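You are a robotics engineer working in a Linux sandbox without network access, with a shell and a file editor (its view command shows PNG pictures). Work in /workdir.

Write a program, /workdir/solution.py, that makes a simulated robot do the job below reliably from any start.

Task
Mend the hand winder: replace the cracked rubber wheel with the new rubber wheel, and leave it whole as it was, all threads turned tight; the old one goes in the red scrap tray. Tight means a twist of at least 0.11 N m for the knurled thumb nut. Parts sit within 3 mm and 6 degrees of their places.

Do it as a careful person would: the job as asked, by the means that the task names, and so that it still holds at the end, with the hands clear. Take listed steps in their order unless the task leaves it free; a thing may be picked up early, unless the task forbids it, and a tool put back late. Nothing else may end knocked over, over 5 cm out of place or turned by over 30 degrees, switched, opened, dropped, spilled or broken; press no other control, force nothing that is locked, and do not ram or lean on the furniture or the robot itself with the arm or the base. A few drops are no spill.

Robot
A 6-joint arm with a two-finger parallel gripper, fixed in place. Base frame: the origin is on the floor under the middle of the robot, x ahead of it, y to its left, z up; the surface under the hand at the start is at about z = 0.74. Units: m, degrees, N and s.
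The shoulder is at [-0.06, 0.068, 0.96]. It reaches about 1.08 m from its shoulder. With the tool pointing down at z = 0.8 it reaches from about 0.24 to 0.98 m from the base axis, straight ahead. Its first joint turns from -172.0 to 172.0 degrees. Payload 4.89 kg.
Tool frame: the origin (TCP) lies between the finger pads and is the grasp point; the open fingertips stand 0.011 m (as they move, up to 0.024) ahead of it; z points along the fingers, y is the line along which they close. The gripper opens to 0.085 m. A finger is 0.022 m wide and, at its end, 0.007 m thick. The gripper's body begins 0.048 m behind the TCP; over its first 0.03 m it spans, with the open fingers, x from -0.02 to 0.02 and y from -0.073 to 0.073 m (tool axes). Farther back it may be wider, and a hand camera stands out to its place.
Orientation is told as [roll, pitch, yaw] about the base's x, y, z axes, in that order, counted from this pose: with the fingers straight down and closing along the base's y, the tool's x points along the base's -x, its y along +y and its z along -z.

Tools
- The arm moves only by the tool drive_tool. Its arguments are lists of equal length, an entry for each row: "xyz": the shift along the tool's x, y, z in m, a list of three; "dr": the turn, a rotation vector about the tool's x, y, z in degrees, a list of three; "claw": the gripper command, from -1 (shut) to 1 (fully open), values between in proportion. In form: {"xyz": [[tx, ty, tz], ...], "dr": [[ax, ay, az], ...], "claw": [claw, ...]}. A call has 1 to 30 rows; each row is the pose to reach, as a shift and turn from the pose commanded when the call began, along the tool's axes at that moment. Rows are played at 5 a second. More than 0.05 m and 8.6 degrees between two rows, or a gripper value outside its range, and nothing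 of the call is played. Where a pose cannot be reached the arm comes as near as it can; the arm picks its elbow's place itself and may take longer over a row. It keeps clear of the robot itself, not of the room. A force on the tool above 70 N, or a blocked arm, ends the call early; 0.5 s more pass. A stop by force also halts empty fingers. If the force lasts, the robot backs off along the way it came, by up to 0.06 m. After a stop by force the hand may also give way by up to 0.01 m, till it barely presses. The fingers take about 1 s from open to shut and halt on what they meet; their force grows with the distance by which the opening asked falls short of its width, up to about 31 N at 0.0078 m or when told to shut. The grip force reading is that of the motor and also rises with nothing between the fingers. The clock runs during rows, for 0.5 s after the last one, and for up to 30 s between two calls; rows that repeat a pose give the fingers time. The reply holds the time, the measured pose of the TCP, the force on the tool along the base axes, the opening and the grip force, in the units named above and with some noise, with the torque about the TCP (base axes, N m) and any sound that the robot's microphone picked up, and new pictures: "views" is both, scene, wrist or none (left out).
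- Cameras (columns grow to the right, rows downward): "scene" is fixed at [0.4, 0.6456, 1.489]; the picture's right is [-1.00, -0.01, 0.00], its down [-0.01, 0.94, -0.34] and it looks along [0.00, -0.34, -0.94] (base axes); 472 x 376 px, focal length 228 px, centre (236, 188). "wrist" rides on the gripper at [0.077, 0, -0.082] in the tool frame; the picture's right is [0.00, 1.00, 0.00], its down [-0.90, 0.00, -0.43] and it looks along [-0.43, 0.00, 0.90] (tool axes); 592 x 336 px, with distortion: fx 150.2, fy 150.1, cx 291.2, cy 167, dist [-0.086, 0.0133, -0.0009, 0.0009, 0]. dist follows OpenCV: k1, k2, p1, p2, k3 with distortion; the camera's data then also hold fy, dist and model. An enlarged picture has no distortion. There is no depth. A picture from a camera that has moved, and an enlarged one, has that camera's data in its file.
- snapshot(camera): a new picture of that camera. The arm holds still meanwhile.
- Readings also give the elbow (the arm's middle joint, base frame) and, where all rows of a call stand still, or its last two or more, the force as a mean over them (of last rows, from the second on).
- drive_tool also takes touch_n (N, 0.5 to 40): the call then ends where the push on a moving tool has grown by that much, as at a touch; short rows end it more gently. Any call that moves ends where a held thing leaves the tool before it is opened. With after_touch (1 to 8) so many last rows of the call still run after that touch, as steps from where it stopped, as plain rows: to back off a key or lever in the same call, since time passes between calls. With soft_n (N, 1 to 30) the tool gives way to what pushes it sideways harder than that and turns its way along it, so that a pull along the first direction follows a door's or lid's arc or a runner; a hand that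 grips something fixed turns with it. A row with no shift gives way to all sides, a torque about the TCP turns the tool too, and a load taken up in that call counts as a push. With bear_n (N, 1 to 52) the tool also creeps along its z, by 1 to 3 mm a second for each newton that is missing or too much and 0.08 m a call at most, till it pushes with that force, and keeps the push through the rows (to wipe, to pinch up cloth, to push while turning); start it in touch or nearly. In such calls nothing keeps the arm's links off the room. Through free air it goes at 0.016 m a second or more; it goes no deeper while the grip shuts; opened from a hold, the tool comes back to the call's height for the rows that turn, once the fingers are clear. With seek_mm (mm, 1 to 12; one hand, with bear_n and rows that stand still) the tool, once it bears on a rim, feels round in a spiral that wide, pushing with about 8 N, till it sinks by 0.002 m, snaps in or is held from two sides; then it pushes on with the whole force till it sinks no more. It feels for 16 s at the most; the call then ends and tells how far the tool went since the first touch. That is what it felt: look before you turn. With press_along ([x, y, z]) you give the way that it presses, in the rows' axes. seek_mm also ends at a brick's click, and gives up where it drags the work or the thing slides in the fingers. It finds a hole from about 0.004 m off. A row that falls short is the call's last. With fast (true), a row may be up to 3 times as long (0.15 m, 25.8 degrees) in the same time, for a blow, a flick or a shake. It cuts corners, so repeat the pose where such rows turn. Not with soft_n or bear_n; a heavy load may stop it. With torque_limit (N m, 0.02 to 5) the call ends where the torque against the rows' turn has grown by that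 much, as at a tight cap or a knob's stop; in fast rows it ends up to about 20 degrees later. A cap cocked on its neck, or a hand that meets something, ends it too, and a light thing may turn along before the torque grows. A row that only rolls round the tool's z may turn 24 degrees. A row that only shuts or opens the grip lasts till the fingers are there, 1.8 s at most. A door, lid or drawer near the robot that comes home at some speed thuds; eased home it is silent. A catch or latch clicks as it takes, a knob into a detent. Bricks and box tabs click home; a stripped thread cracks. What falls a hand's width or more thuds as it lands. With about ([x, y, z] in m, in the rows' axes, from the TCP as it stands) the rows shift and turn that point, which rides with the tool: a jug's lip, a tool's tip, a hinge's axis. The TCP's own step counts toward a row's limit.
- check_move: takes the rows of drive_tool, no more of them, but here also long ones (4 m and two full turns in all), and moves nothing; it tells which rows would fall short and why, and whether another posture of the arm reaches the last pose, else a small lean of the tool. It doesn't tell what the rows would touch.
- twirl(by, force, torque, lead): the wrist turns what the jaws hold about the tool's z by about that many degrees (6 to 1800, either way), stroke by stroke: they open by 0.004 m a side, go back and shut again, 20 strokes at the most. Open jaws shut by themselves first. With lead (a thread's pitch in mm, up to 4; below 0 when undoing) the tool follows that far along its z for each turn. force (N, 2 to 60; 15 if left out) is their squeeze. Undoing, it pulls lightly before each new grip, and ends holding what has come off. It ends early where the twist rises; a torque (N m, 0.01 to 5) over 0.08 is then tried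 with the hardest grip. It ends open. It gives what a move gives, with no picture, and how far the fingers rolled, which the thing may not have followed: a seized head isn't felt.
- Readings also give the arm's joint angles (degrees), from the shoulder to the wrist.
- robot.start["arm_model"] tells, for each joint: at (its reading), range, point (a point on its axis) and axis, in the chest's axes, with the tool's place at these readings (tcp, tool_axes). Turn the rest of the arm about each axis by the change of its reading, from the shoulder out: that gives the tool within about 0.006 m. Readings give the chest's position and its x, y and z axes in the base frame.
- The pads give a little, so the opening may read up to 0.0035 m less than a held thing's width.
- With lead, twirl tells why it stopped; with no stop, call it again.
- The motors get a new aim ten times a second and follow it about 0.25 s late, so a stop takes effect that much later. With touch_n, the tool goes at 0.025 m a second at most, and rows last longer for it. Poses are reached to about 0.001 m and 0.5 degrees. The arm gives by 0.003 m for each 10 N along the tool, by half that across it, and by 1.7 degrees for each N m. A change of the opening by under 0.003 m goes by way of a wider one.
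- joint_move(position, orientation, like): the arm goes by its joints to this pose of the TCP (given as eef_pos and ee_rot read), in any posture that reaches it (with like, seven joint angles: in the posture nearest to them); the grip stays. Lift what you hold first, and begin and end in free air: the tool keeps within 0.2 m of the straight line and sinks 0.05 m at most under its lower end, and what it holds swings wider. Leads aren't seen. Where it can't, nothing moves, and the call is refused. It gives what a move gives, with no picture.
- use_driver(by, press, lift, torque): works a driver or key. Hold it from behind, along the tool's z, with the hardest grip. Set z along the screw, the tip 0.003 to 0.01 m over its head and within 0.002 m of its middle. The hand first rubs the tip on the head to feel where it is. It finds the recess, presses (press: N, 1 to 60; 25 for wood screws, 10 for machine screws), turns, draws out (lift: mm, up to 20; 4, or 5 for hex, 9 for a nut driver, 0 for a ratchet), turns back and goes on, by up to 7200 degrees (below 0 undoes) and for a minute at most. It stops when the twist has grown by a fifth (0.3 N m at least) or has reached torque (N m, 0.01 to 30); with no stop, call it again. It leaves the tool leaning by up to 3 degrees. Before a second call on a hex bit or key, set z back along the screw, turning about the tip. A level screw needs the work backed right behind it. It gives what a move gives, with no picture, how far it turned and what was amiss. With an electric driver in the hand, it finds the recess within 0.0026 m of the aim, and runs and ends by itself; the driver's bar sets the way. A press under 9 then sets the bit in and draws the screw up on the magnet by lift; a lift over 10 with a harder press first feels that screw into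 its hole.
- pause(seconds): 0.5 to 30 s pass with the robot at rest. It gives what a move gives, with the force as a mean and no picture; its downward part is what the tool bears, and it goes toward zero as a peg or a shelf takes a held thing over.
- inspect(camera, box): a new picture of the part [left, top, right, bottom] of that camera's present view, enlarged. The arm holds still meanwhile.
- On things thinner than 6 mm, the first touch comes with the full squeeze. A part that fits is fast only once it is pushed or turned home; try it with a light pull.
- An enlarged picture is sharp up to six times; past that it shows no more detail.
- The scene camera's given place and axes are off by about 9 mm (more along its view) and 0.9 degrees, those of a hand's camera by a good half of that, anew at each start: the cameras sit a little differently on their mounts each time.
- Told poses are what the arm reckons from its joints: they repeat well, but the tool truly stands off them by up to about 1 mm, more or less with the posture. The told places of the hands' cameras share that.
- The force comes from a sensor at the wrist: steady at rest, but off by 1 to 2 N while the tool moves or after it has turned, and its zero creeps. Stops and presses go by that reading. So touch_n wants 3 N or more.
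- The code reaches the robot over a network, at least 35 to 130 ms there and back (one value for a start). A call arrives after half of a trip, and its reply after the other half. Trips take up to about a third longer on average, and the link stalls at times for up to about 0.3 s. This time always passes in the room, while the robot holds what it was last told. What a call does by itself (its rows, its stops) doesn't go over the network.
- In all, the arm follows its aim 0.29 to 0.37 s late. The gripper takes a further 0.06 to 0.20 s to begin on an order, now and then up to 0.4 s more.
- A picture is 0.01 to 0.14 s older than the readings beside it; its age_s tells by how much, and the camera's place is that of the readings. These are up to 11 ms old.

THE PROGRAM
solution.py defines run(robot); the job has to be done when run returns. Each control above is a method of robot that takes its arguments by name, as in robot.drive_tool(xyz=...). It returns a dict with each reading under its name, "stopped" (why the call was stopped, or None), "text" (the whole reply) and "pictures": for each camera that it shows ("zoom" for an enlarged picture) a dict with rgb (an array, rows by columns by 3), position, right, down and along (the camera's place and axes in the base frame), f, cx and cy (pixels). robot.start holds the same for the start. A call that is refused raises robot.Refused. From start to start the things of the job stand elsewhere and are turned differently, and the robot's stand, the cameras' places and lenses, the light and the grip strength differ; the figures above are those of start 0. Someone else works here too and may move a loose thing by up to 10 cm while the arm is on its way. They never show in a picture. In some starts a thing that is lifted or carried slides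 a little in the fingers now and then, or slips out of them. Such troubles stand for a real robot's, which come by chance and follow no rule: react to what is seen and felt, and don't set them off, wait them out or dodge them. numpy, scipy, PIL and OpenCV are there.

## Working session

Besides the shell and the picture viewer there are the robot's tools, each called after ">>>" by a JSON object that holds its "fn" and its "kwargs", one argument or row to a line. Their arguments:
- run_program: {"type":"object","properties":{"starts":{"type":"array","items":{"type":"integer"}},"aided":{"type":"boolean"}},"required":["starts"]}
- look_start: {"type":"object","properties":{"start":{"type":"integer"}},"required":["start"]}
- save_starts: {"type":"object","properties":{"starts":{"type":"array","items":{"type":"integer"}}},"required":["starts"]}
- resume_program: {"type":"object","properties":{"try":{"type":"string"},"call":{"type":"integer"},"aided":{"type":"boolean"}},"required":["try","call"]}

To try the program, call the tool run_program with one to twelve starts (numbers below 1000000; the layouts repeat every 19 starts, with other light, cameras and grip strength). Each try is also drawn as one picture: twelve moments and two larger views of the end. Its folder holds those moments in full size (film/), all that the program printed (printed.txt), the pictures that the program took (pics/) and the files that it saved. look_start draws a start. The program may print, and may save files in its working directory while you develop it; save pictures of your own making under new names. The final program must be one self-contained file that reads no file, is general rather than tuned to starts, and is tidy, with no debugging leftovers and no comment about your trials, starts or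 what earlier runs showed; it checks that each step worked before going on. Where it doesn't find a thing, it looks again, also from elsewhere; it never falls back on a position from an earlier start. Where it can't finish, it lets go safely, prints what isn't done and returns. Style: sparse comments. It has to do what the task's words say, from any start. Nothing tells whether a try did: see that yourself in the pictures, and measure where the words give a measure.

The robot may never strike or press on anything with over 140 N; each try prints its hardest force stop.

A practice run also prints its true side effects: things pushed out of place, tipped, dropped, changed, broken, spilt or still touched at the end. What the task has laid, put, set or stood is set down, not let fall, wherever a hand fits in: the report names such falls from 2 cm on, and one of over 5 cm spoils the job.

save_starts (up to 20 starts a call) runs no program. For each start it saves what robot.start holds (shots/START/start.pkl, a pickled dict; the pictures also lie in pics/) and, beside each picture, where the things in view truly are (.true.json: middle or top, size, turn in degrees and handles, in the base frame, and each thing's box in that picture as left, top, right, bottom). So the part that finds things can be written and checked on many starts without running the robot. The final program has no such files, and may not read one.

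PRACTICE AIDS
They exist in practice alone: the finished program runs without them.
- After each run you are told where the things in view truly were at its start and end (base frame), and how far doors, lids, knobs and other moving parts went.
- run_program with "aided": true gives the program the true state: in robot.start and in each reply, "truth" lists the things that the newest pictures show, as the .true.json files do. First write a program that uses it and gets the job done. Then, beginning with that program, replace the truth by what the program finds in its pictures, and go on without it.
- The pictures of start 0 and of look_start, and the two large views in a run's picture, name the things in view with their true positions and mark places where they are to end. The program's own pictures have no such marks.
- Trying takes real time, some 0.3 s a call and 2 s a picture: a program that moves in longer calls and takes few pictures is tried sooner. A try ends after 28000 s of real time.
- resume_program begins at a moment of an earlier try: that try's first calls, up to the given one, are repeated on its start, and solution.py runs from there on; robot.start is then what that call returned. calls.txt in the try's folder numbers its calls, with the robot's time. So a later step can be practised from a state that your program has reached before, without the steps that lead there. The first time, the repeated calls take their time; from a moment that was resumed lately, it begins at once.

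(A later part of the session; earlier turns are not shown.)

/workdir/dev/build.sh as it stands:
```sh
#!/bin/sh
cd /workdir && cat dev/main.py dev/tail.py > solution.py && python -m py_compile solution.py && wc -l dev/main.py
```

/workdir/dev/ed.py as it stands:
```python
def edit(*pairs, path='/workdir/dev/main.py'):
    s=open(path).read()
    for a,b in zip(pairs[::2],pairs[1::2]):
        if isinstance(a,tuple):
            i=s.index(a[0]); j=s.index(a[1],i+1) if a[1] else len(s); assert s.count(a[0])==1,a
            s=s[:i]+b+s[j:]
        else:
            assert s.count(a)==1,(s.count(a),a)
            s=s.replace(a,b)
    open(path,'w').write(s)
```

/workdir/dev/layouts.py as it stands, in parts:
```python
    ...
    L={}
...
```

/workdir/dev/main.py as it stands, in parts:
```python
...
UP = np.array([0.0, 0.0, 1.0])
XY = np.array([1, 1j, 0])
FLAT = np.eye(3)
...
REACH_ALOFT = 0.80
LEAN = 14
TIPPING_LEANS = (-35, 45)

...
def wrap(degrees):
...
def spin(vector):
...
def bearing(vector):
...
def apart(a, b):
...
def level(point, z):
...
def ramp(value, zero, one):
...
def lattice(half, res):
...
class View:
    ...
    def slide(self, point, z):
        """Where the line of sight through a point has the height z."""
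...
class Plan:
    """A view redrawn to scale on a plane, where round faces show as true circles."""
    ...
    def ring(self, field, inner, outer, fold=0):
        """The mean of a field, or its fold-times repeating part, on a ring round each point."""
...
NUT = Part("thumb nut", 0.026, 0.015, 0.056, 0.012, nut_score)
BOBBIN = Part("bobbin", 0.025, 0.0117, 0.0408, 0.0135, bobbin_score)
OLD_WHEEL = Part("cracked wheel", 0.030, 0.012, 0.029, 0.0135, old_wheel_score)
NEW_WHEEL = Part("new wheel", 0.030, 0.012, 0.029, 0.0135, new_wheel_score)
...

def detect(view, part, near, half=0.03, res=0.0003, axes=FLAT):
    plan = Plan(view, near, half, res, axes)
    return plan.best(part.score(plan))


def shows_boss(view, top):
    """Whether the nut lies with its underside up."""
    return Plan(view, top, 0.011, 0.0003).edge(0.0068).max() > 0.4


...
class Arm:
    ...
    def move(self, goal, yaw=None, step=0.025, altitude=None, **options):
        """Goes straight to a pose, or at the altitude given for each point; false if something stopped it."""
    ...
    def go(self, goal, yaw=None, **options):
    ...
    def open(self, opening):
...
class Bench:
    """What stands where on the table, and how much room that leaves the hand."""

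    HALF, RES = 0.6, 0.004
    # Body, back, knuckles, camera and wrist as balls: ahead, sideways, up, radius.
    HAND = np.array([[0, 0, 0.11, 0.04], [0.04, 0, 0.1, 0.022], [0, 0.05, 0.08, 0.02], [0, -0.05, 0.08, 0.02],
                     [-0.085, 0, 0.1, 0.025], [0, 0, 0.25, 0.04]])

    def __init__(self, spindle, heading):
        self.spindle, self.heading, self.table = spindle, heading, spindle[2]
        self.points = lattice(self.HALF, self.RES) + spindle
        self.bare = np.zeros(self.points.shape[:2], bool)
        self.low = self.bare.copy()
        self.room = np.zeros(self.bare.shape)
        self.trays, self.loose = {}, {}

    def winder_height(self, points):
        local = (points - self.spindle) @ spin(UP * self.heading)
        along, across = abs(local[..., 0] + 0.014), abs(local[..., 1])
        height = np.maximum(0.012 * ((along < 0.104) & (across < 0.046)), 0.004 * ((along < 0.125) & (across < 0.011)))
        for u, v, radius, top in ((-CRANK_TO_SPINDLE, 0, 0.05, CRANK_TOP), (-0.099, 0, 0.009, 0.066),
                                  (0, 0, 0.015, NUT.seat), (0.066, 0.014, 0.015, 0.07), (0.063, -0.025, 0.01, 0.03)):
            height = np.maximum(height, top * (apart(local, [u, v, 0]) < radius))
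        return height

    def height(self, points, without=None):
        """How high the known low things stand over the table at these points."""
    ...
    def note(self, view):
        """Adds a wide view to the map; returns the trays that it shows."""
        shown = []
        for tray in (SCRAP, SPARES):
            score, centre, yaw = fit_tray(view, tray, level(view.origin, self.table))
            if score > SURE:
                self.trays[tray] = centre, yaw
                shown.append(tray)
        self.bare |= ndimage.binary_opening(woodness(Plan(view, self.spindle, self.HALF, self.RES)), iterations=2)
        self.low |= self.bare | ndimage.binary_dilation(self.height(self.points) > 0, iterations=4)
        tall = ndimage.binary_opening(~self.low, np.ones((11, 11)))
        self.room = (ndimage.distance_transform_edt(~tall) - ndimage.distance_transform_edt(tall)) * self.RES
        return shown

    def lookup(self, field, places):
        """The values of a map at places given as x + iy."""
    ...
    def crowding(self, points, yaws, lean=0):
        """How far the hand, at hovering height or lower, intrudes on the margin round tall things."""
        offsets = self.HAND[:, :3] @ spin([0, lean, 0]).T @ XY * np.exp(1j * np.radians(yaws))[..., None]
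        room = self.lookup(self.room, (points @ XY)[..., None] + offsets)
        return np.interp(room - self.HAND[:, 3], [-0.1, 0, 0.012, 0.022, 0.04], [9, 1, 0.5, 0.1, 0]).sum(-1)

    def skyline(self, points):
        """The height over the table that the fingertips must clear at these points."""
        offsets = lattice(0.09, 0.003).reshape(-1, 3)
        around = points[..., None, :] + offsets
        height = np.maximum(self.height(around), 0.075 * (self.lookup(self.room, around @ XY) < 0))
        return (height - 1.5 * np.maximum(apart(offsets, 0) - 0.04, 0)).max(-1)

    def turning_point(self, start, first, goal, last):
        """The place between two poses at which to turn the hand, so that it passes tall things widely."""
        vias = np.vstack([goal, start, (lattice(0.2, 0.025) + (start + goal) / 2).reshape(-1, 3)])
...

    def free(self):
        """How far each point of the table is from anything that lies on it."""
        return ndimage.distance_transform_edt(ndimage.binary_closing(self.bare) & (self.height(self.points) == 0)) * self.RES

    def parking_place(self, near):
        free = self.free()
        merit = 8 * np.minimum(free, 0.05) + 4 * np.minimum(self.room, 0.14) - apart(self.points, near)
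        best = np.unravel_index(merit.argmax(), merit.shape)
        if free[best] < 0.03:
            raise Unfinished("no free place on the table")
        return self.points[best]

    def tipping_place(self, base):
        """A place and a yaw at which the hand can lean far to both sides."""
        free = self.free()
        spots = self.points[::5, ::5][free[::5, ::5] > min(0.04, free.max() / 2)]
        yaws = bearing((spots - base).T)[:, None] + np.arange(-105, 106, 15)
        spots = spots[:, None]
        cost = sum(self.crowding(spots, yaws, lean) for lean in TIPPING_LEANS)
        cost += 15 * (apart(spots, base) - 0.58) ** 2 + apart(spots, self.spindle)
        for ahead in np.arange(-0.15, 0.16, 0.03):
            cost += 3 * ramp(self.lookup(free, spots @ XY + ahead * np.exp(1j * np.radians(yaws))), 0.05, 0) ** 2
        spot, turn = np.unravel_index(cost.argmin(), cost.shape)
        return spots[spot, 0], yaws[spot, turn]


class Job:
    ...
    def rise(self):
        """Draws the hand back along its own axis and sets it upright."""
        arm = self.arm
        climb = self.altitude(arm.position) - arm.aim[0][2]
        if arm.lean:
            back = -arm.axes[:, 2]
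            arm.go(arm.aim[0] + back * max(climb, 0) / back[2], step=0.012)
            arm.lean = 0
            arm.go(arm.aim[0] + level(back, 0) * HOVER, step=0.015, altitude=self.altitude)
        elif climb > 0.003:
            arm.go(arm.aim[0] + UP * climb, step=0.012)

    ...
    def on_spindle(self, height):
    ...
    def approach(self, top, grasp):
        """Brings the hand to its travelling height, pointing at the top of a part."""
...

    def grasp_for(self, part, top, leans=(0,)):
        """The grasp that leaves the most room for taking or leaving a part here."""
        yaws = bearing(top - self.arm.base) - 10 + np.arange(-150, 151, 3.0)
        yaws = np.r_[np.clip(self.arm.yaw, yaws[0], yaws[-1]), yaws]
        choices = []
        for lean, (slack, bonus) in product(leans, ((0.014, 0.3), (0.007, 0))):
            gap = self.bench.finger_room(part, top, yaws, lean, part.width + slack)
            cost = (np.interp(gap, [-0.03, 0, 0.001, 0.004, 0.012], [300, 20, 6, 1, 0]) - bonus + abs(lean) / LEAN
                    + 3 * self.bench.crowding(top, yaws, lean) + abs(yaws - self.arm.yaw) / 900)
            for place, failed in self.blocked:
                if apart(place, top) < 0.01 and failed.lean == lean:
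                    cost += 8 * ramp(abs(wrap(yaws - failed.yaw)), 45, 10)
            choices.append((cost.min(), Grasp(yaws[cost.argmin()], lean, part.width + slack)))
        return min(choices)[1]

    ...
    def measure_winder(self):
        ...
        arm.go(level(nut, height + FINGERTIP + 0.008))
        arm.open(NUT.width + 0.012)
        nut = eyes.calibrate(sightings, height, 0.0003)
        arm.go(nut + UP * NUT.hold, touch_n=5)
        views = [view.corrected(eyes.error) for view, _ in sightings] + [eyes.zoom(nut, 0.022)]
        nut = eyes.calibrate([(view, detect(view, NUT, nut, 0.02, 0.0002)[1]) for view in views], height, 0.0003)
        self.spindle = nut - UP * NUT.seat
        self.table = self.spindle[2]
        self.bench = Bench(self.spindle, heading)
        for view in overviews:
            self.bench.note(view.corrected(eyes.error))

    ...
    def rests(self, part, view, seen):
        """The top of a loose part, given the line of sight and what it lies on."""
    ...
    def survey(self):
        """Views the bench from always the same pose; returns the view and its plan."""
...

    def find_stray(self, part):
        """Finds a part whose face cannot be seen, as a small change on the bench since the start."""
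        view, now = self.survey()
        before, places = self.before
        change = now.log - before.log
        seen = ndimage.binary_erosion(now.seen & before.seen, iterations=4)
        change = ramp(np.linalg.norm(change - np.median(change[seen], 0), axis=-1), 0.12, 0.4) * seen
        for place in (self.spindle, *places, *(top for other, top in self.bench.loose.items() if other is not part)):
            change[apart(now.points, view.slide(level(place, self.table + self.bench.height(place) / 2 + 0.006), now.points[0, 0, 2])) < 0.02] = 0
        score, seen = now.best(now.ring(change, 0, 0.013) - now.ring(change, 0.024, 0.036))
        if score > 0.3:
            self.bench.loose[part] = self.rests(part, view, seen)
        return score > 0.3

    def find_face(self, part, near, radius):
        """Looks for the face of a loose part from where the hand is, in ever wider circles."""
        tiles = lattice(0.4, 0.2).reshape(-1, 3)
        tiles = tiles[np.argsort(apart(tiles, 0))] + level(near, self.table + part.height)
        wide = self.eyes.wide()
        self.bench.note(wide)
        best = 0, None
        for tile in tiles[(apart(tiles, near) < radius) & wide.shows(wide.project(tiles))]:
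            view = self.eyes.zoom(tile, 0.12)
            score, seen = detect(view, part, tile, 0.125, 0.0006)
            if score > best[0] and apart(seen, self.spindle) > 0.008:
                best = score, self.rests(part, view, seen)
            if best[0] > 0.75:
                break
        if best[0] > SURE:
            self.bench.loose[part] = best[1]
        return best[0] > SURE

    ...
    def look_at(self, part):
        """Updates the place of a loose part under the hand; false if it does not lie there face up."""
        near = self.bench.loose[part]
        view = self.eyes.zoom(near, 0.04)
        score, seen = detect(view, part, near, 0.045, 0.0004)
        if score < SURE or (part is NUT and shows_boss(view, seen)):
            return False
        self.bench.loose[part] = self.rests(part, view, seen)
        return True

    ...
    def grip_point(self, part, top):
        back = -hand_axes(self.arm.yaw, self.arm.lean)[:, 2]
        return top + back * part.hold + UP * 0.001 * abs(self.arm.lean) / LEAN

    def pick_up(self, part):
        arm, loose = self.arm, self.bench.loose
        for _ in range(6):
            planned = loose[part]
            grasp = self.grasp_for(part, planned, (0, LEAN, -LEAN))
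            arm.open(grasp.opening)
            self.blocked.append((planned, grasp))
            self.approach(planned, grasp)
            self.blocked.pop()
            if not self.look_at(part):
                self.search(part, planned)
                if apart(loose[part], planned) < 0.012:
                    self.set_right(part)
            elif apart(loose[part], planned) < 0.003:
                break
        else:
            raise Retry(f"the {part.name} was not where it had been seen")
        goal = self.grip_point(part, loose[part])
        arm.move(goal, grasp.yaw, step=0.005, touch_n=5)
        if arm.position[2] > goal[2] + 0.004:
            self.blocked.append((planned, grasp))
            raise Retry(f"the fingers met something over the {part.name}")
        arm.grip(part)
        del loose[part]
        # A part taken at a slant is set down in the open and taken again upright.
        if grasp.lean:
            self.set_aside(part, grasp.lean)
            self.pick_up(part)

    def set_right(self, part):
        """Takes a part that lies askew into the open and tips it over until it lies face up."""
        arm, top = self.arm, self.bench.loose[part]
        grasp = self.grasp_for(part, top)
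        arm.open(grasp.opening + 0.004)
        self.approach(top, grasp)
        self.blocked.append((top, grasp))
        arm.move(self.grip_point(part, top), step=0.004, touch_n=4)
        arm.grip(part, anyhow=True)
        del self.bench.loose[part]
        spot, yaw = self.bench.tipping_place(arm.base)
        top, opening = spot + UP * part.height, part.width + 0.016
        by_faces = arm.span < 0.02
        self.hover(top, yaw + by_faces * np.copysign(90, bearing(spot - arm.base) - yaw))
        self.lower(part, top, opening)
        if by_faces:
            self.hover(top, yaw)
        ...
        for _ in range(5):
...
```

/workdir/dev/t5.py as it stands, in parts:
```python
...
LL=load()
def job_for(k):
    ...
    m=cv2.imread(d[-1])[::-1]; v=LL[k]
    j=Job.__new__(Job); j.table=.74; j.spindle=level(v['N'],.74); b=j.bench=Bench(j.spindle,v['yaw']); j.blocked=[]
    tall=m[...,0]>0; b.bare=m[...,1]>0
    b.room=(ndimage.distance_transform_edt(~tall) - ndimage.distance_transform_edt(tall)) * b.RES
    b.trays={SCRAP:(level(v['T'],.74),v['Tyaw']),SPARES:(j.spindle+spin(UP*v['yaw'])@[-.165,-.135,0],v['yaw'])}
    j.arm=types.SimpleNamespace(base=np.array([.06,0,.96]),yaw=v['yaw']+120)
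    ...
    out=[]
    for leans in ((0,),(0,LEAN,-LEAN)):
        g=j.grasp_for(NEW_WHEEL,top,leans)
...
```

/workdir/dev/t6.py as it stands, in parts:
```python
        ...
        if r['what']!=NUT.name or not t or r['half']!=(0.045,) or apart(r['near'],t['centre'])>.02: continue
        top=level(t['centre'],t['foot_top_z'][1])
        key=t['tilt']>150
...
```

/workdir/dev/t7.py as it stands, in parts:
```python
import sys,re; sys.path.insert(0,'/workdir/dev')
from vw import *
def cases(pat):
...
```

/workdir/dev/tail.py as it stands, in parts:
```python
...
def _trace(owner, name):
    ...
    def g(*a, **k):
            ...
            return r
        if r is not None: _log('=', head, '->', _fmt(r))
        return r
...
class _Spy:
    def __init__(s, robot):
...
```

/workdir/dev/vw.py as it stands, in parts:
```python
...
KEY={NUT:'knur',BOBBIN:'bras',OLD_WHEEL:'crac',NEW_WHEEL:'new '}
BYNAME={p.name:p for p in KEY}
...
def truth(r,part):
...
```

```bash
cd /workdir && python - <<'E'
import sys; sys.path.insert(0,'dev')
from ed import edit
edit(
'''[0, 0, 0.25, 0.04]])
''','''[0, 0, 0.3, 0.04]])
    # The forearm ends this far from the wrist, outward and to the left.
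    FOREARM, FOREARM_RADIUS = -0.13 - 0.125j, 0.06
''',
('    def __init__(self, spindle, heading)','    def winder_height'),'''    def __init__(self, base, spindle, heading, facing):
        self.base, self.spindle, self.heading, self.table = base, spindle, heading, spindle[2]
        self.points = lattice(self.HALF, self.RES) + spindle
        self.depth = (self.points @ spin(UP * facing))[..., 0]
        self.bare, self.low = np.zeros((2, *self.depth.shape), bool)
        self.room, self.arm_room = np.zeros((2, *self.depth.shape))
        self.trays, self.loose = {}, {}

''',
'''        self.room = (ndimage.distance_transform_edt(~tall) - ndimage.distance_transform_edt(tall)) * self.RES
        return shown
''','''        self.room = self.distance_to(tall)
        front = np.percentile(self.depth[self.low], 2)
        self.arm_room = self.distance_to(tall & (self.depth > front + 0.06))
        return shown

    def distance_to(self, things):
        return (ndimage.distance_transform_edt(~things) - ndimage.distance_transform_edt(things)) * self.RES
''',
('        offsets = self.HAND[:, :3]','    def skyline'),'''        offsets = self.HAND[:, :3] @ spin([0, lean, 0]).T @ XY * np.exp(1j * np.radians(yaws))[..., None]
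        balls = (points @ XY)[..., None] + offsets
        outward = balls[..., -1:] - self.base @ XY
        forearm = balls[..., -1:] + self.FOREARM * outward / abs(outward)
        gaps = np.concatenate([self.lookup(self.room, balls) - self.HAND[:, 3],
                               self.lookup(self.arm_room, forearm) - self.FOREARM_RADIUS], -1)
        return np.interp(gaps, [-0.1, 0, 0.012, 0.022, 0.04], [9, 1, 0.5, 0.1, 0]).sum(-1)

    def may_hold_part(self, points):
        """Rules out the spindle and all that is not table, such as the pictures in the leaflet."""
        return (self.lookup(self.room, points @ XY) > -0.008) & (apart(points, self.spindle) > 0.01)

''',
('    def free(self','    def parking_place'),'''    def free(self):
        return self.distance_to(~ndimage.binary_closing(self.bare) | (self.height(self.points) > 0))

''',
'''        best = np.unravel_index(merit.argmax(), merit.shape)
''','''        merit -= 0.3 * np.min([self.crowding(self.points, yaw) for yaw in range(0, 360, 90)], 0)
        best = np.unravel_index(merit.argmax(), merit.shape)
''',
'def tipping_place(self, base):','def tipping_place(self):',
'bearing((spots - base).T)','bearing((spots - self.base).T)',
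'apart(spots, base)','apart(spots, self.base)',
'tipping_place(arm.base)','tipping_place()',
'Bench(self.spindle, heading)','Bench(arm.base, self.spindle, heading, self.facing)',
'''            arm.go(arm.aim[0] + back * max(climb, 0) / back[2], step=0.012)''','''            arm.move(arm.aim[0] + back * max(climb, 0) / back[2], step=0.012)''',
'''    def grasp_for(self, part, top, leans=(0,)):
        """The grasp that leaves the most room for taking or leaving a part here."""
''','''    def grasp_for(self, part, top, leans=(0,), lengthwise=None):
        """The grasp that leaves the most room for taking or leaving a part here."""
''',
'''            for place, failed in self.blocked:''','''            if lengthwise is not None:
                cost += np.interp(abs(wrap(2 * (yaws - lengthwise)) / 2), [0, 25, 50, 78, 90], [0, 1, 14, 14, 5])
            for place, failed in self.blocked:''',
('    def find_stray(','    def find_face'),'''    def changes(self, part):
        """Surveys the bench; returns the view, its plan and what is new there other than known things."""
        view, now = self.survey()
        before, spare = self.before
        seen = ndimage.binary_erosion(now.seen & before.seen, iterations=4)
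        change = now.log - before.log
        change -= np.median(change[seen], 0)
        # Hue and sharp detail count, soft shadows don't.
        shade = change.mean(-1)
        hue = np.linalg.norm(change - shade[..., None], axis=-1)
        change = ramp(hue + abs(shade - cv2.GaussianBlur(shade, (0, 0), 2.5)), 0.06, 0.25) * seen
        others = [top for other, top in self.bench.loose.items() if other is not part]
        for top in (self.on_spindle(OLD_WHEEL.seat), self.on_spindle(NUT.seat), spare, *others):
            change[apart(now.points, view.slide(top - UP * 0.005, now.points[0, 0, 2])) < 0.018] = 0
        return view, now, change

    def find_stray(self, part):
        """Finds a part whose face cannot be seen, as a small patch that was not there at the start."""
        view, plan, change = self.changes(part)
        patch = plan.ring(change, 0, 0.013) - 1.5 * plan.ring(change, 0.022, 0.034)
        score, seen = plan.best(patch * self.bench.may_hold_part(plan.points))
        if score > 0.35:
            self.bench.loose[part] = self.rests(part, view, seen)
        return score > 0.35

    def lengthwise(self, part):
        """The bearing along which a part on its rim looks longest; None if it looks round."""
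        view, plan, change = self.changes(part)
        offsets = (plan.points - self.bench.loose[part]) @ XY
        weight = change * (abs(offsets) < 0.018)
        stretch = (weight * offsets ** 2).sum() / ((weight * abs(offsets) ** 2).sum() + 1e-9)
        return np.degrees(np.angle(stretch)) / 2 if abs(stretch) > 0.08 else None

''',
'''            score, seen = detect(view, part, tile, 0.125, 0.0006)
            if score > best[0] and apart(seen, self.spindle) > 0.008:
''','''            score, seen = detect(view, part, tile, 0.125, 0.0006, where=self.bench.may_hold_part)
            if score > best[0]:
''',
'''        score, seen = detect(view, part, near, 0.045, 0.0004)
''','''        score, seen = detect(view, part, near, 0.045, 0.0004, where=self.bench.may_hold_part)
''',
('def detect(','def shows_boss'),'''def detect(view, part, near, half=0.03, res=0.0003, axes=FLAT, where=None):
    plan = Plan(view, near, half, res, axes)
    return plan.best(part.score(plan) * (where(plan.points) if where else 1))


''',
'''        grasp = self.grasp_for(part, top)
        arm.open(grasp.opening + 0.004)
        self.approach(top, grasp)
        self.blocked.append((top, grasp))
''','''        grasp = self.grasp_for(part, top, LEANS, self.lengthwise(part))
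        arm.open(grasp.opening)
        self.blocked.append((top, grasp))
        self.approach(top, grasp)
''',
'(0, LEAN, -LEAN))','LEANS)',
'LEAN = 14\n','LEANS = (0, 14, -14)\n',
'abs(lean) / LEAN','abs(lean) / 14',
'0.001 * abs(self.arm.lean) / LEAN','0.0043 * apart(back, 0)')
edit("b=j.bench=Bench(j.spindle,v['yaw'])","b=j.bench=Bench(np.array([.06,0,.96]),j.spindle,v['yaw'],v['yaw']+90)",
"    b.trays=","    b.arm_room=b.distance_to(tall&(b.depth>np.percentile(b.depth[b.bare],2)+.06))\n    b.trays=",
"(0,LEAN,-LEAN)","LEANS",path='dev/t5.py')
edit("    parts=[BYNAME[m] for m in re.findall(r'> find_stray\\((.*?)\\)',open(d+'/log.txt').read())]","    txt=open(d+'/log.txt').read(); parts=[BYNAME[m] for m in re.findall(r'> changes\\((.*?)\\)',txt) or re.findall(r'> find_stray\\((.*?)\\)',txt)]",path='dev/t7.py')
edit("        if r is not None: _log","        if r is not None and name != 'changes': _log",path='dev/tail.py')
E
cat > dev/t8.py <<'E'
import sys; sys.path.insert(0,'/workdir/dev')
from t7 import *
from t5 import job_for
ims=[]
for s,k,part,t,r0,r in cases(sys.argv[1]):
    j=job_for(int(s)%19)
    v=view(r); a,b=Plan(view(r0),r0['near'],.36,.0015),Plan(v,r0['near'],.36,.0015)
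    j.survey=lambda:(v,b); top=lambda q:level(q['centre'],q['foot_top_z'][1])
    j.before=a,top(truth(r0,NEW_WHEEL)); j.bench.loose={p:top(q) for p in KEY if p is not part for q in [truth(r,p)] if q and apart(q['centre'],j.spindle)>.01}
    ok=j.find_stray(part); ch=j.changes(part)[2]
    sc=(b.ring(ch,0,.013)-1.5*b.ring(ch,.022,.034))*j.bench.may_hold_part(b.points); near=apart(b.points,t['centre'])<.025
    L=j.lengthwise(part) if ok else None
    print(s,k,part.name[:3],t['tilt'],t['yaw']%180,ok and np.round((j.bench.loose[part]-t['centre'])[:2]*1e3),L and round(L%180),round(sc[near].max(),2),round(sc[~near].max(),2))
E
python dev/t8.py 015; python - <<'E'
import sys; sys.path.insert(0,'/workdir/dev')
from t5 import *
for k in range(19):
    j=job_for(k); b=j.bench; uv=lambda p:np.round((p-j.spindle)@spin(UP*b.heading),2)[:2]
    b.loose[NEW_WHEEL]=np.array(LL[k]['W'])+UP*.006
    for p in NUT,BOBBIN: b.loose[p]=b.parking_place(j.spindle)+UP*.012
    s,y=b.tipping_place()
    print(k,uv(b.loose[NUT]),uv(b.loose[BOBBIN]),uv(s),round(y-b.heading),'r',round(apart(s,j.arm.base),2),[round(float(b.crowding(s,y,l)),2) for l in TIPPING_LEANS], j.grasp_for(NEW_WHEEL,b.loose[NEW_WHEEL],LEANS)[1])
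E
```

```text
69 126 thu 90 29.0 [1. 1.] None 0.71 0.16
69 288 thu 90 30.0 [0. 2.] 152 0.8 0.21
69 427 thu 90 34.0 [ 0. -2.] 33 0.73 0.55
76 149 bob 90 156.0 [0. 2.] 159 0.58 0.3
78 228 thu 90 171.0 [1. 4.] None 0.83 0.33
78 273 thu 90 6.0 [-1.  3.] 4 0.85 0.37
78 394 thu 180 150.0 [-2.  2.] None 1.0 0.43
78 441 thu 90 55.0 [0. 1.] 65 0.76 0.26
83 232 bob 90 34.0 [-1.  2.] 45 0.68 0.35
83 338 thu 180 61.0 [-0.  0.] None 0.98 0.37
87 144 bob 90 176.0 [0. 2.] 154 0.67 0.3
93 330 bob 90 174.0 [1. 1.] 79 0.66 0.32
0 [ 0.06 -0.1 ] [ 0.12 -0.08] [-0.02 -0.24] 25 r 0.59 [0.0, 0.0] 0
1 [-0.07 -0.1 ] [ 0.12 -0.14] [-0.04 -0.24] 10 r 0.51 [0.0, 0.0] 0
2 [ 0.02 -0.1 ] [-0.02 -0.14] [-0.04 -0.24] -4 r 0.57 [0.0, 0.0] 0
3 [ 0.  -0.1] [-0.06 -0.1 ] [-0.1  -0.24] 0 r 0.6 [0.0, 0.0] 0
4 [ 0.  -0.1] [-0.06 -0.1 ] [-0.04 -0.26] 9 r 0.56 [0.0, 0.0] 0
5 [ 0.09 -0.1 ] [ 0.08 -0.16] [-0.02 -0.26] 11 r 0.54 [0.0, 0.02] 0
6 [ 0.12 -0.08] [ 0.11 -0.14] [-0.02 -0.26] 15 r 0.5 [0.0, 0.03] 0
7 [ 0.  -0.1] [-0.06 -0.1 ] [-0.06 -0.24] 1 r 0.59 [0.0, 0.0] 0
8 [ 0.  -0.1] [-0.06 -0.1 ] [ 0.06 -0.26] 130 r 0.5 [0.02, 0.0] 0
9 [ 0.  -0.1] [-0.06 -0.1 ] [-0.06 -0.26] -9 r 0.58 [0.0, 0.0] 0
10 [ 0.  -0.1] [-0.06 -0.1 ] [-0.1  -0.24] -6 r 0.47 [0.0, 0.01] 0
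11 [ 0.  -0.1] [-0.06 -0.1 ] [-0.04 -0.26] -2 r 0.52 [0.0, 0.0] 0
12 [ 0.11 -0.09] [ 0.12 -0.15] [-0.02 -0.24] 176 r 0.49 [0.0, 0.0] -14
13 [ 0.  -0.1] [-0.06 -0.1 ] [ 0.  -0.3] -25 r 0.64 [0.0, 0.07] 0
14 [ 0.  -0.1] [-0.06 -0.1 ] [-0.06 -0.26] 6 r 0.58 [0.0, 0.0] 0
15 [-0.06 -0.1 ] [ 0.02 -0.14] [-0.04 -0.3 ] -1 r 0.6 [0.03, 0.0] 0
16 [ 0.  -0.1] [-0.06 -0.1 ] [-0.04 -0.26] -9 r 0.53 [0.0, 0.0] 0
17 [ 0.  -0.1] [-0.06 -0.1 ] [ 0.06 -0.26] 137 r 0.49 [0.01, 0.0] 0
18 [ 0.06 -0.1 ] [ 0.12 -0.08] [ 0.02 -0.24] 40 r 0.58 [0.0, 0.0] 0
```

```bash
cd /workdir && cat dev/main.py | sed -n 1,420p
```

```text
"""Mends the hand winder: nut, bobbin and cracked wheel come off, new wheel, bobbin and nut go on."""
from collections import namedtuple
from itertools import product

import cv2
import numpy as np
from scipy import ndimage
from scipy.optimize import least_squares
from scipy.signal import fftconvolve
from scipy.spatial import cKDTree
from scipy.spatial.transform import Rotation

UP = np.array([0.0, 0.0, 1.0])
XY = np.array([1, 1j, 0])
FLAT = np.eye(3)
HAND_DOWN = np.diag([-1.0, 1.0, -1.0])
FULL_OPENING = 0.085
FINGERTIP = 0.024
ROUGH_TABLE = 0.74

# Heights over the table.
CRANK_TOP = 0.028
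SPINDLE_TIP = 0.052
GLIDE = 0.055
HOVER = 0.112
OVERVIEW = 0.34

REACH_ALOFT = 0.80
LEANS = (0, 14, -14)
TIPPING_LEANS = (-35, 45)

CRANK_TO_SPINDLE = 0.065
PITCH = 0.001
TIGHT = 0.15
SURE = 0.55


class Unfinished(Exception):
    """The job cannot go on."""


class Retry(Exception):
    """A step went wrong in a way that another attempt can mend."""


def wrap(degrees):
    return (degrees + 180) % 360 - 180


def spin(vector):
    return Rotation.from_rotvec(vector, degrees=True).as_matrix()


def spin_of(matrix):
    return Rotation.from_matrix(matrix).as_rotvec(degrees=True)


def hand_axes(yaw, lean):
    return spin(UP * yaw) @ spin([0, lean, 0]) @ HAND_DOWN


def bearing(vector):
    return np.degrees(np.arctan2(vector[1], vector[0]))


def apart(a, b):
    return np.linalg.norm((np.asarray(a) - b)[..., :2], axis=-1)


def level(point, z):
    return np.array([point[0], point[1], z])


def ramp(value, zero, one):
    return np.clip((value - zero) / (one - zero), 0, 1)


def lattice(half, res):
    n = int(round(half / res))
    y, x = np.mgrid[-n:n + 1, -n:n + 1] * res
    return np.stack([x, y, 0 * x], -1)


class View:
    """A picture with its camera's place and lens."""

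    def __init__(self, picture, tool=FLAT, error=np.zeros(6)):
        self.picture, self.tool = picture, tool
        self.origin = picture["position"] + tool @ error[:3]
        self.axes = spin(tool @ error[3:]) @ np.array([picture[k] for k in ("right", "down", "along")]).T
        self.size = np.array(picture["rgb"].shape[1::-1])

    def corrected(self, error):
        return View(self.picture, self.tool, error)

    def project(self, points):
        lens = self.picture
        local = (points - self.origin) @ self.axes
        depth = np.maximum(local[..., 2], 1e-4)
        x, y = local[..., 0] / depth, local[..., 1] / depth
        if lens.get("dist") is not None:
            k1, k2, p1, p2, k3 = lens["dist"]
            r = x * x + y * y
            gain = 1 + r * (k1 + r * (k2 + r * k3))
            x, y = (x * gain + 2 * p1 * x * y + p2 * (r + 2 * x * x),
                    y * gain + 2 * p2 * x * y + p1 * (r + 2 * y * y))
        pixels = np.stack([lens["cx"] + lens["f"] * x, lens["cy"] + lens.get("fy", lens["f"]) * y], -1)
        return np.clip(pixels, -1e4, 1e4)

    def shows(self, pixels):
        return ((pixels > 1) & (pixels < self.size - 1)).all(-1)

    def sample(self, points):
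        pixels = self.project(points)
        rgb = cv2.remap(np.float32(self.picture["rgb"]), np.float32(pixels - 0.5), None,
                        cv2.INTER_LINEAR, borderMode=cv2.BORDER_REPLICATE)
        return rgb, self.shows(pixels)

    def slide(self, point, z):
        """Where the line of sight through a point has the height z."""
        ray = point - self.origin
        return self.origin + ray * (z - self.origin[2]) / ray[2]


class Plan:
    """A view redrawn to scale on a plane, where round faces show as true circles."""

    def __init__(self, view, centre, half, res, axes=FLAT):
        self.points = lattice(half, res) @ axes.T + centre
        self.res = res
        rgb, self.seen = view.sample(self.points)
        blur = max(0.7, 0.0004 / res)
        self.log = np.log(cv2.GaussianBlur(rgb, (0, 0), blur) + 12)
        self.red, self.yellow = np.moveaxis(-np.diff(self.log), -1, 0)
        self.warm = self.red + self.yellow
        slope = blur * (cv2.Sobel(self.log, -1, 1, 0) + 1j * cv2.Sobel(self.log, -1, 0, 1))
        energy = (abs(slope) ** 2).sum(-1)
        self.busy = energy / (energy + 0.15)
        self.grain = (slope ** 2).sum(-1) / (energy + 0.15) * self.seen

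    def ring(self, field, inner, outer, fold=0):
        """The mean of a field, or its fold-times repeating part, on a ring round each point."""
        x, y, _ = np.moveaxis(lattice(outer + self.res, self.res), -1, 0)
        r = np.hypot(x, y)
        kernel = np.clip(np.minimum(r - inner, outer - r) / self.res + 0.5, 0, 1)
        kernel /= kernel.sum()
        if fold:
            kernel = kernel * np.exp(-1j * fold * np.arctan2(y, x))
        return fftconvolve(field, kernel, "same")

    def edge(self, radius):
        """How fully a circle round each point follows an edge, from 0 to 1."""
        return np.maximum(self.ring(self.grain, radius - self.res / 2, radius + self.res / 2, 2).real, 0)

    def best(self, score):
        score = np.where(self.seen, score, 0)
        j, i = np.unravel_index(score.argmax(), score.shape)
        near = np.s_[max(j - 5, 0):j + 6, max(i - 5, 0):i + 6]
        weight = np.maximum(score[near] - 0.8 * score[j, i], 0)[..., None] + 1e-9
        return score[j, i], (self.points[near] * weight).sum((0, 1)) / weight.sum()


def redness(plan):
    return ramp(plan.red - np.maximum(plan.yellow, 0), 0.1, 0.3) * plan.seen


def blueness(plan):
    return ramp(plan.warm, -0.15, -0.3) * plan.seen


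def woodness(plan):
    likely = plan.seen & (plan.red > 0.08) & (plan.yellow > 0.2) & (plan.red < 1.3 * plan.yellow)
    if not likely.any():
        return likely
    hue = (plan.red + 1j * plan.yellow) / (np.median(plan.red[likely]) + 1j * np.median(plan.yellow[likely]))
    return plan.seen & (hue.real > 0.68) & (abs(hue.imag) < 0.22)


def crank_score(plan):
    red = np.exp(plan.log[..., 0]) * ramp(plan.red - np.maximum(plan.yellow, 0), 0, 0.6)
    holes = abs(plan.ring(red, 0.020, 0.033, 5)) / (plan.ring(red, 0.020, 0.033) + 2)
    disc = plan.ring(redness(plan), 0.010, 0.042) - plan.ring(redness(plan), 0.046, 0.052)
    return ramp(holes, 0.1, 0.6) * ramp(disc, 0, 0.35) * np.sqrt(plan.edge(0.0435))


def nut_score(plan):
    plain = ramp(plan.ring(plan.busy, 0.0058, 0.0102), 0.6, 0.2)
    grey = ramp(abs(plan.ring(plan.warm, 0.005, 0.011) - 0.15), 0.55, 0.3)
    return np.sqrt(plan.edge(0.0130) * plan.edge(0.0035)) * plain * grey


def bobbin_score(plan):
    spread = np.sqrt(abs(plan.ring(plan.red ** 2, 0.007, 0.010) - plan.ring(plan.red, 0.007, 0.010) ** 2))
    windows = abs(plan.ring(plan.red, 0.007, 0.010, 6)) / (spread + 0.02)
    return 1.5 * windows * plan.edge(0.0125) ** 0.25


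def hub_score(plan):
    return plan.edge(0.0089) * ramp(plan.edge(0.0034), -0.2, 0.5)


def new_wheel_score(plan):
    step = plan.ring(plan.log[..., 0], 0.0045, 0.008) - plan.ring(plan.log[..., 0], 0.0102, 0.0132)
    black = ramp(abs(plan.ring(plan.warm, 0.0105, 0.0132) - 0.1), 0.42, 0.25)
    return hub_score(plan) * ramp(step, 0.2, 0.5) * black


def old_wheel_score(plan):
    brown = ramp(plan.ring(plan.warm, 0.0105, 0.0132), 0.25, 0.42)
    return hub_score(plan) * brown * ramp(bobbin_score(plan), 0.6, 0.4)


# seat: its top over the table when in place; hold: the TCP over its top when gripped.
Part = namedtuple("Part", "name width height seat hold score")
NUT = Part("thumb nut", 0.026, 0.015, 0.056, 0.012, nut_score)
BOBBIN = Part("bobbin", 0.025, 0.0117, 0.0408, 0.0135, bobbin_score)
OLD_WHEEL = Part("cracked wheel", 0.030, 0.012, 0.029, 0.0135, old_wheel_score)
NEW_WHEEL = Part("new wheel", 0.030, 0.012, 0.029, 0.0135, new_wheel_score)

Tray = namedtuple("Tray", "length width height colour")
SCRAP = Tray(0.110, 0.090, 0.024, redness)
SPARES = Tray(0.100, 0.085, 0.016, blueness)
TRAY_FLOOR = 0.004

Grasp = namedtuple("Grasp", "yaw lean opening")


def detect(view, part, near, half=0.03, res=0.0003, axes=FLAT, where=None):
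    plan = Plan(view, near, half, res, axes)
    return plan.best(part.score(plan) * (where(plan.points) if where else 1))


def shows_boss(view, top):
    """Whether the nut lies with its underside up."""
    return Plan(view, top, 0.011, 0.0003).edge(0.0068).max() > 0.4


def fit_tray(view, tray, near):
    plan = Plan(view, near + UP * tray.height / 2, 0.4, 0.003)
    evidence = tray.colour(plan) - woodness(plan)
    offsets = lattice(tray.length * 0.7, plan.res)
    fits = []
    for yaw in range(0, 180, 4):
        inset = ([tray.length / 2, tray.width / 2] - abs(offsets @ spin(UP * yaw))[..., :2]).min(-1)
        kernel = np.clip(inset / plan.res + 0.5, 0, 1)
        score = fftconvolve(evidence, kernel / kernel.sum(), "same")
        fits.append((score.max(), yaw, plan.points.reshape(-1, 3)[score.argmax()]))
    score, yaw, centre = max(fits)
    return score, level(centre, near[2]), yaw


class Arm:
    """Moves the hand in base coordinates and keeps track of the commanded pose."""

    def __init__(self, robot):
        self.robot, self.reading = robot, robot.start
        self.base = np.add(robot.start["chest position"], robot.start["arm_model"]["point"][0])
        self.aim = self.position, self.axes
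        self.opening = FULL_OPENING
        self.lean = 0
        self.held, self.span = None, 0

    @property
    def position(self):
        return np.array(self.reading["eef_pos"])

    @property
    def axes(self):
        return Rotation.from_euler("xyz", self.reading["ee_rot"], degrees=True).as_matrix() @ HAND_DOWN

    @property
    def yaw(self):
        """The hand's yaw, counted on past 180 degrees as the wrist joint does."""
        joints = self.reading["joint angles"]
        rough = joints[0] - joints[-1]
        return rough + wrap(self.reading["ee_rot"][2] - rough)

    def play(self, shifts, turns, **options):
        """Plays rows in the tool's axes; false if they were cut short."""
        self.reading = self.robot.drive_tool(
            xyz=np.array(shifts, float).tolist(), dr=np.array(turns, float).tolist(),
            claw=[2 * self.opening / FULL_OPENING - 1] * len(shifts), **options)
        stop = self.reading["stopped"] or ""
        done = not stop and not any(key.startswith("out of reach") for key in self.reading)
        if done and "bear_n" not in options:
            self.aim = self.aim[0] + self.aim[1] @ shifts[-1], self.aim[1] @ spin(turns[-1])
        else:
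            self.aim = self.position, self.axes
        if self.held and ("left the tool" in stop or self.reading["width"] < self.span - 0.005):
            part, self.held = self.held, None
            raise Retry(f"the {part.name} left the fingers")
        return done

    def stay(self, rows=2, **options):
        return self.play(np.zeros((rows, 3)), np.zeros((rows, 3)), **options)

    def move(self, goal, yaw=None, step=0.025, altitude=None, **options):
        """Goes straight to a pose, or at the altitude given for each point; false if something stopped it."""
        start, first = self.aim[0], np.array([self.yaw, self.reading["ee_rot"][1]])
        swing = [self.yaw if yaw is None else yaw, self.lean] - first
        count = int(max(np.linalg.norm(goal - start) / step, np.linalg.norm(swing) / 7.5)) + 1
        for shares in np.array_split(np.r_[np.arange(1, count + 1) / count, 1], count // 22 + 1):
            points = start + np.outer(shares, goal - start)
            if altitude:
                points[:, 2] = altitude(points)
            origin, axes = self.aim
            turns = [spin_of(axes.T @ hand_axes(*(first + s * swing))) for s in shares]
            if not self.play((points - origin) @ axes, turns, **options):
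                return False
        # Rows are relative, so the reckoned aim is drawn toward the reading to keep it from drifting.
        origin, axes = self.aim
        self.aim = (origin + self.position) / 2, axes @ spin(spin_of(axes.T @ self.axes) / 2)
        return True

    def go(self, goal, yaw=None, **options):
        if not self.move(goal, yaw, **options):
            raise Retry("the hand was stopped on its way")

    def roll(self, yaw, goal=None, step=20, **options):
        """Turns the hand on the spot, then shifts it to a goal close by."""
        swing = self.yaw - yaw
        legs = int(abs(swing) // 178) + 1
        angles = np.linspace(0, swing / legs, int(abs(swing) / legs / step) + 2)[1:]
        for _ in range(legs):
            shift = 0 * UP if goal is None else (goal - self.aim[0]) @ self.aim[1]
            if not self.play([0 * UP] * len(angles) + [shift] * 2,
                             np.outer([*angles, angles[-1], angles[-1]], UP), **options):
                return False
        return True

    def open(self, opening):
        self.held, self.opening = None, opening
        self.stay()

    def grip(self, part, anyhow=False):
        self.open(0 if anyhow else part.width - 0.009)
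        self.stay(1)
        self.span = self.reading["width"]
        if not (0.008 < self.span < 0.036 if anyhow else abs(self.span - part.width) < 0.0035):
            raise Retry(f"the fingers missed the {part.name}")
        self.held = part

    def twist(self, readings):
        values = []
        for _ in range(readings):
            self.stay(1)
            values.append(self.reading["ft_torque"][2])
        return np.mean(values)


class Eyes:
    """Takes pictures, corrected for how the wrist camera really sits on its mount."""

    def __init__(self, robot, arm):
        self.robot, self.arm = robot, arm
        self.error = np.zeros(6)
        self.first = robot.start["pictures"]
        self.mount = (self.first["wrist"]["position"] - arm.position) @ View(self.first["wrist"]).axes
        self.slant = arm.axes.T @ View(self.first["wrist"]).axes

    def view(self, picture, camera):
        if camera != "wrist":
            return View(picture)
        # Placing the camera by the hand's own reading keeps sight and motion in one frame.
        position = self.arm.position + View(picture).axes @ self.mount
        return View(dict(picture, position=position), self.arm.axes, self.error)

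    def expected(self, camera):
        """The camera as it stands now, without taking a picture."""
        picture = dict(self.first[camera])
        if camera == "wrist":
            picture.update(zip(("right", "down", "along"), (self.arm.axes @ self.slant).T))
        return self.view(picture, camera)

    def wide(self, camera="wrist"):
        return self.view(self.robot.snapshot(camera=camera)["pictures"][camera], camera)

    def zoom(self, centre, half, camera="wrist"):
        view = self.expected(camera)
        pixels = view.project(centre + lattice(half, half).reshape(-1, 3))
        low = np.clip(pixels.min(0), 0, view.size - 24)
        high = np.clip(pixels.max(0), low + 24, view.size)
        reply = self.robot.inspect(camera=camera, box=[int(v) for v in (*low, *high)])
        return self.view(reply["pictures"]["zoom"], camera)

    def calibrate(self, sightings, height, doubt):
        """Fits the mount error and the place of one point seen from several poses."""
        pixels = [view.project(point) for view, point in sightings]

        def misfit(x):
            terms = [x[:3] / 0.005, x[3:6] / 0.6, [(x[8] - height) / doubt]]
            for (view, point), pixel in zip(sightings, pixels):
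                terms.append((view.corrected(x[:6]).project(x[6:]) - pixel) / view.picture["f"] / 0.0012)
            return np.concatenate(terms)

        x = least_squares(misfit, np.r_[self.error, sightings[-1][1]], x_scale="jac").x
        self.error = x[:6]
        return x[6:]


class Bench:
    """What stands where on the table, and how much room that leaves the hand."""

    HALF, RES = 0.6, 0.004
    # Body, back, knuckles, camera and wrist as balls: ahead, sideways, up, radius.
    HAND = np.array([[0, 0, 0.11, 0.04], [0.04, 0, 0.1, 0.022], [0, 0.05, 0.08, 0.02], [0, -0.05, 0.08, 0.02],
                     [-0.085, 0, 0.1, 0.025], [0, 0, 0.3, 0.04]])
    # The forearm ends this far from the wrist, outward and to the left.
    FOREARM, FOREARM_RADIUS = -0.13 - 0.125j, 0.06

    def __init__(self, base, spindle, heading, facing):
        self.base, self.spindle, self.heading, self.table = base, spindle, heading, spindle[2]
        self.points = lattice(self.HALF, self.RES) + spindle
        self.depth = (self.points @ spin(UP * facing))[..., 0]
        self.bare, self.low = np.zeros((2, *self.depth.shape), bool)
        self.room, self.arm_room = np.zeros((2, *self.depth.shape))
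        self.trays, self.loose = {}, {}

    def winder_height(self, points):
        local = (points - self.spindle) @ spin(UP * self.heading)
```

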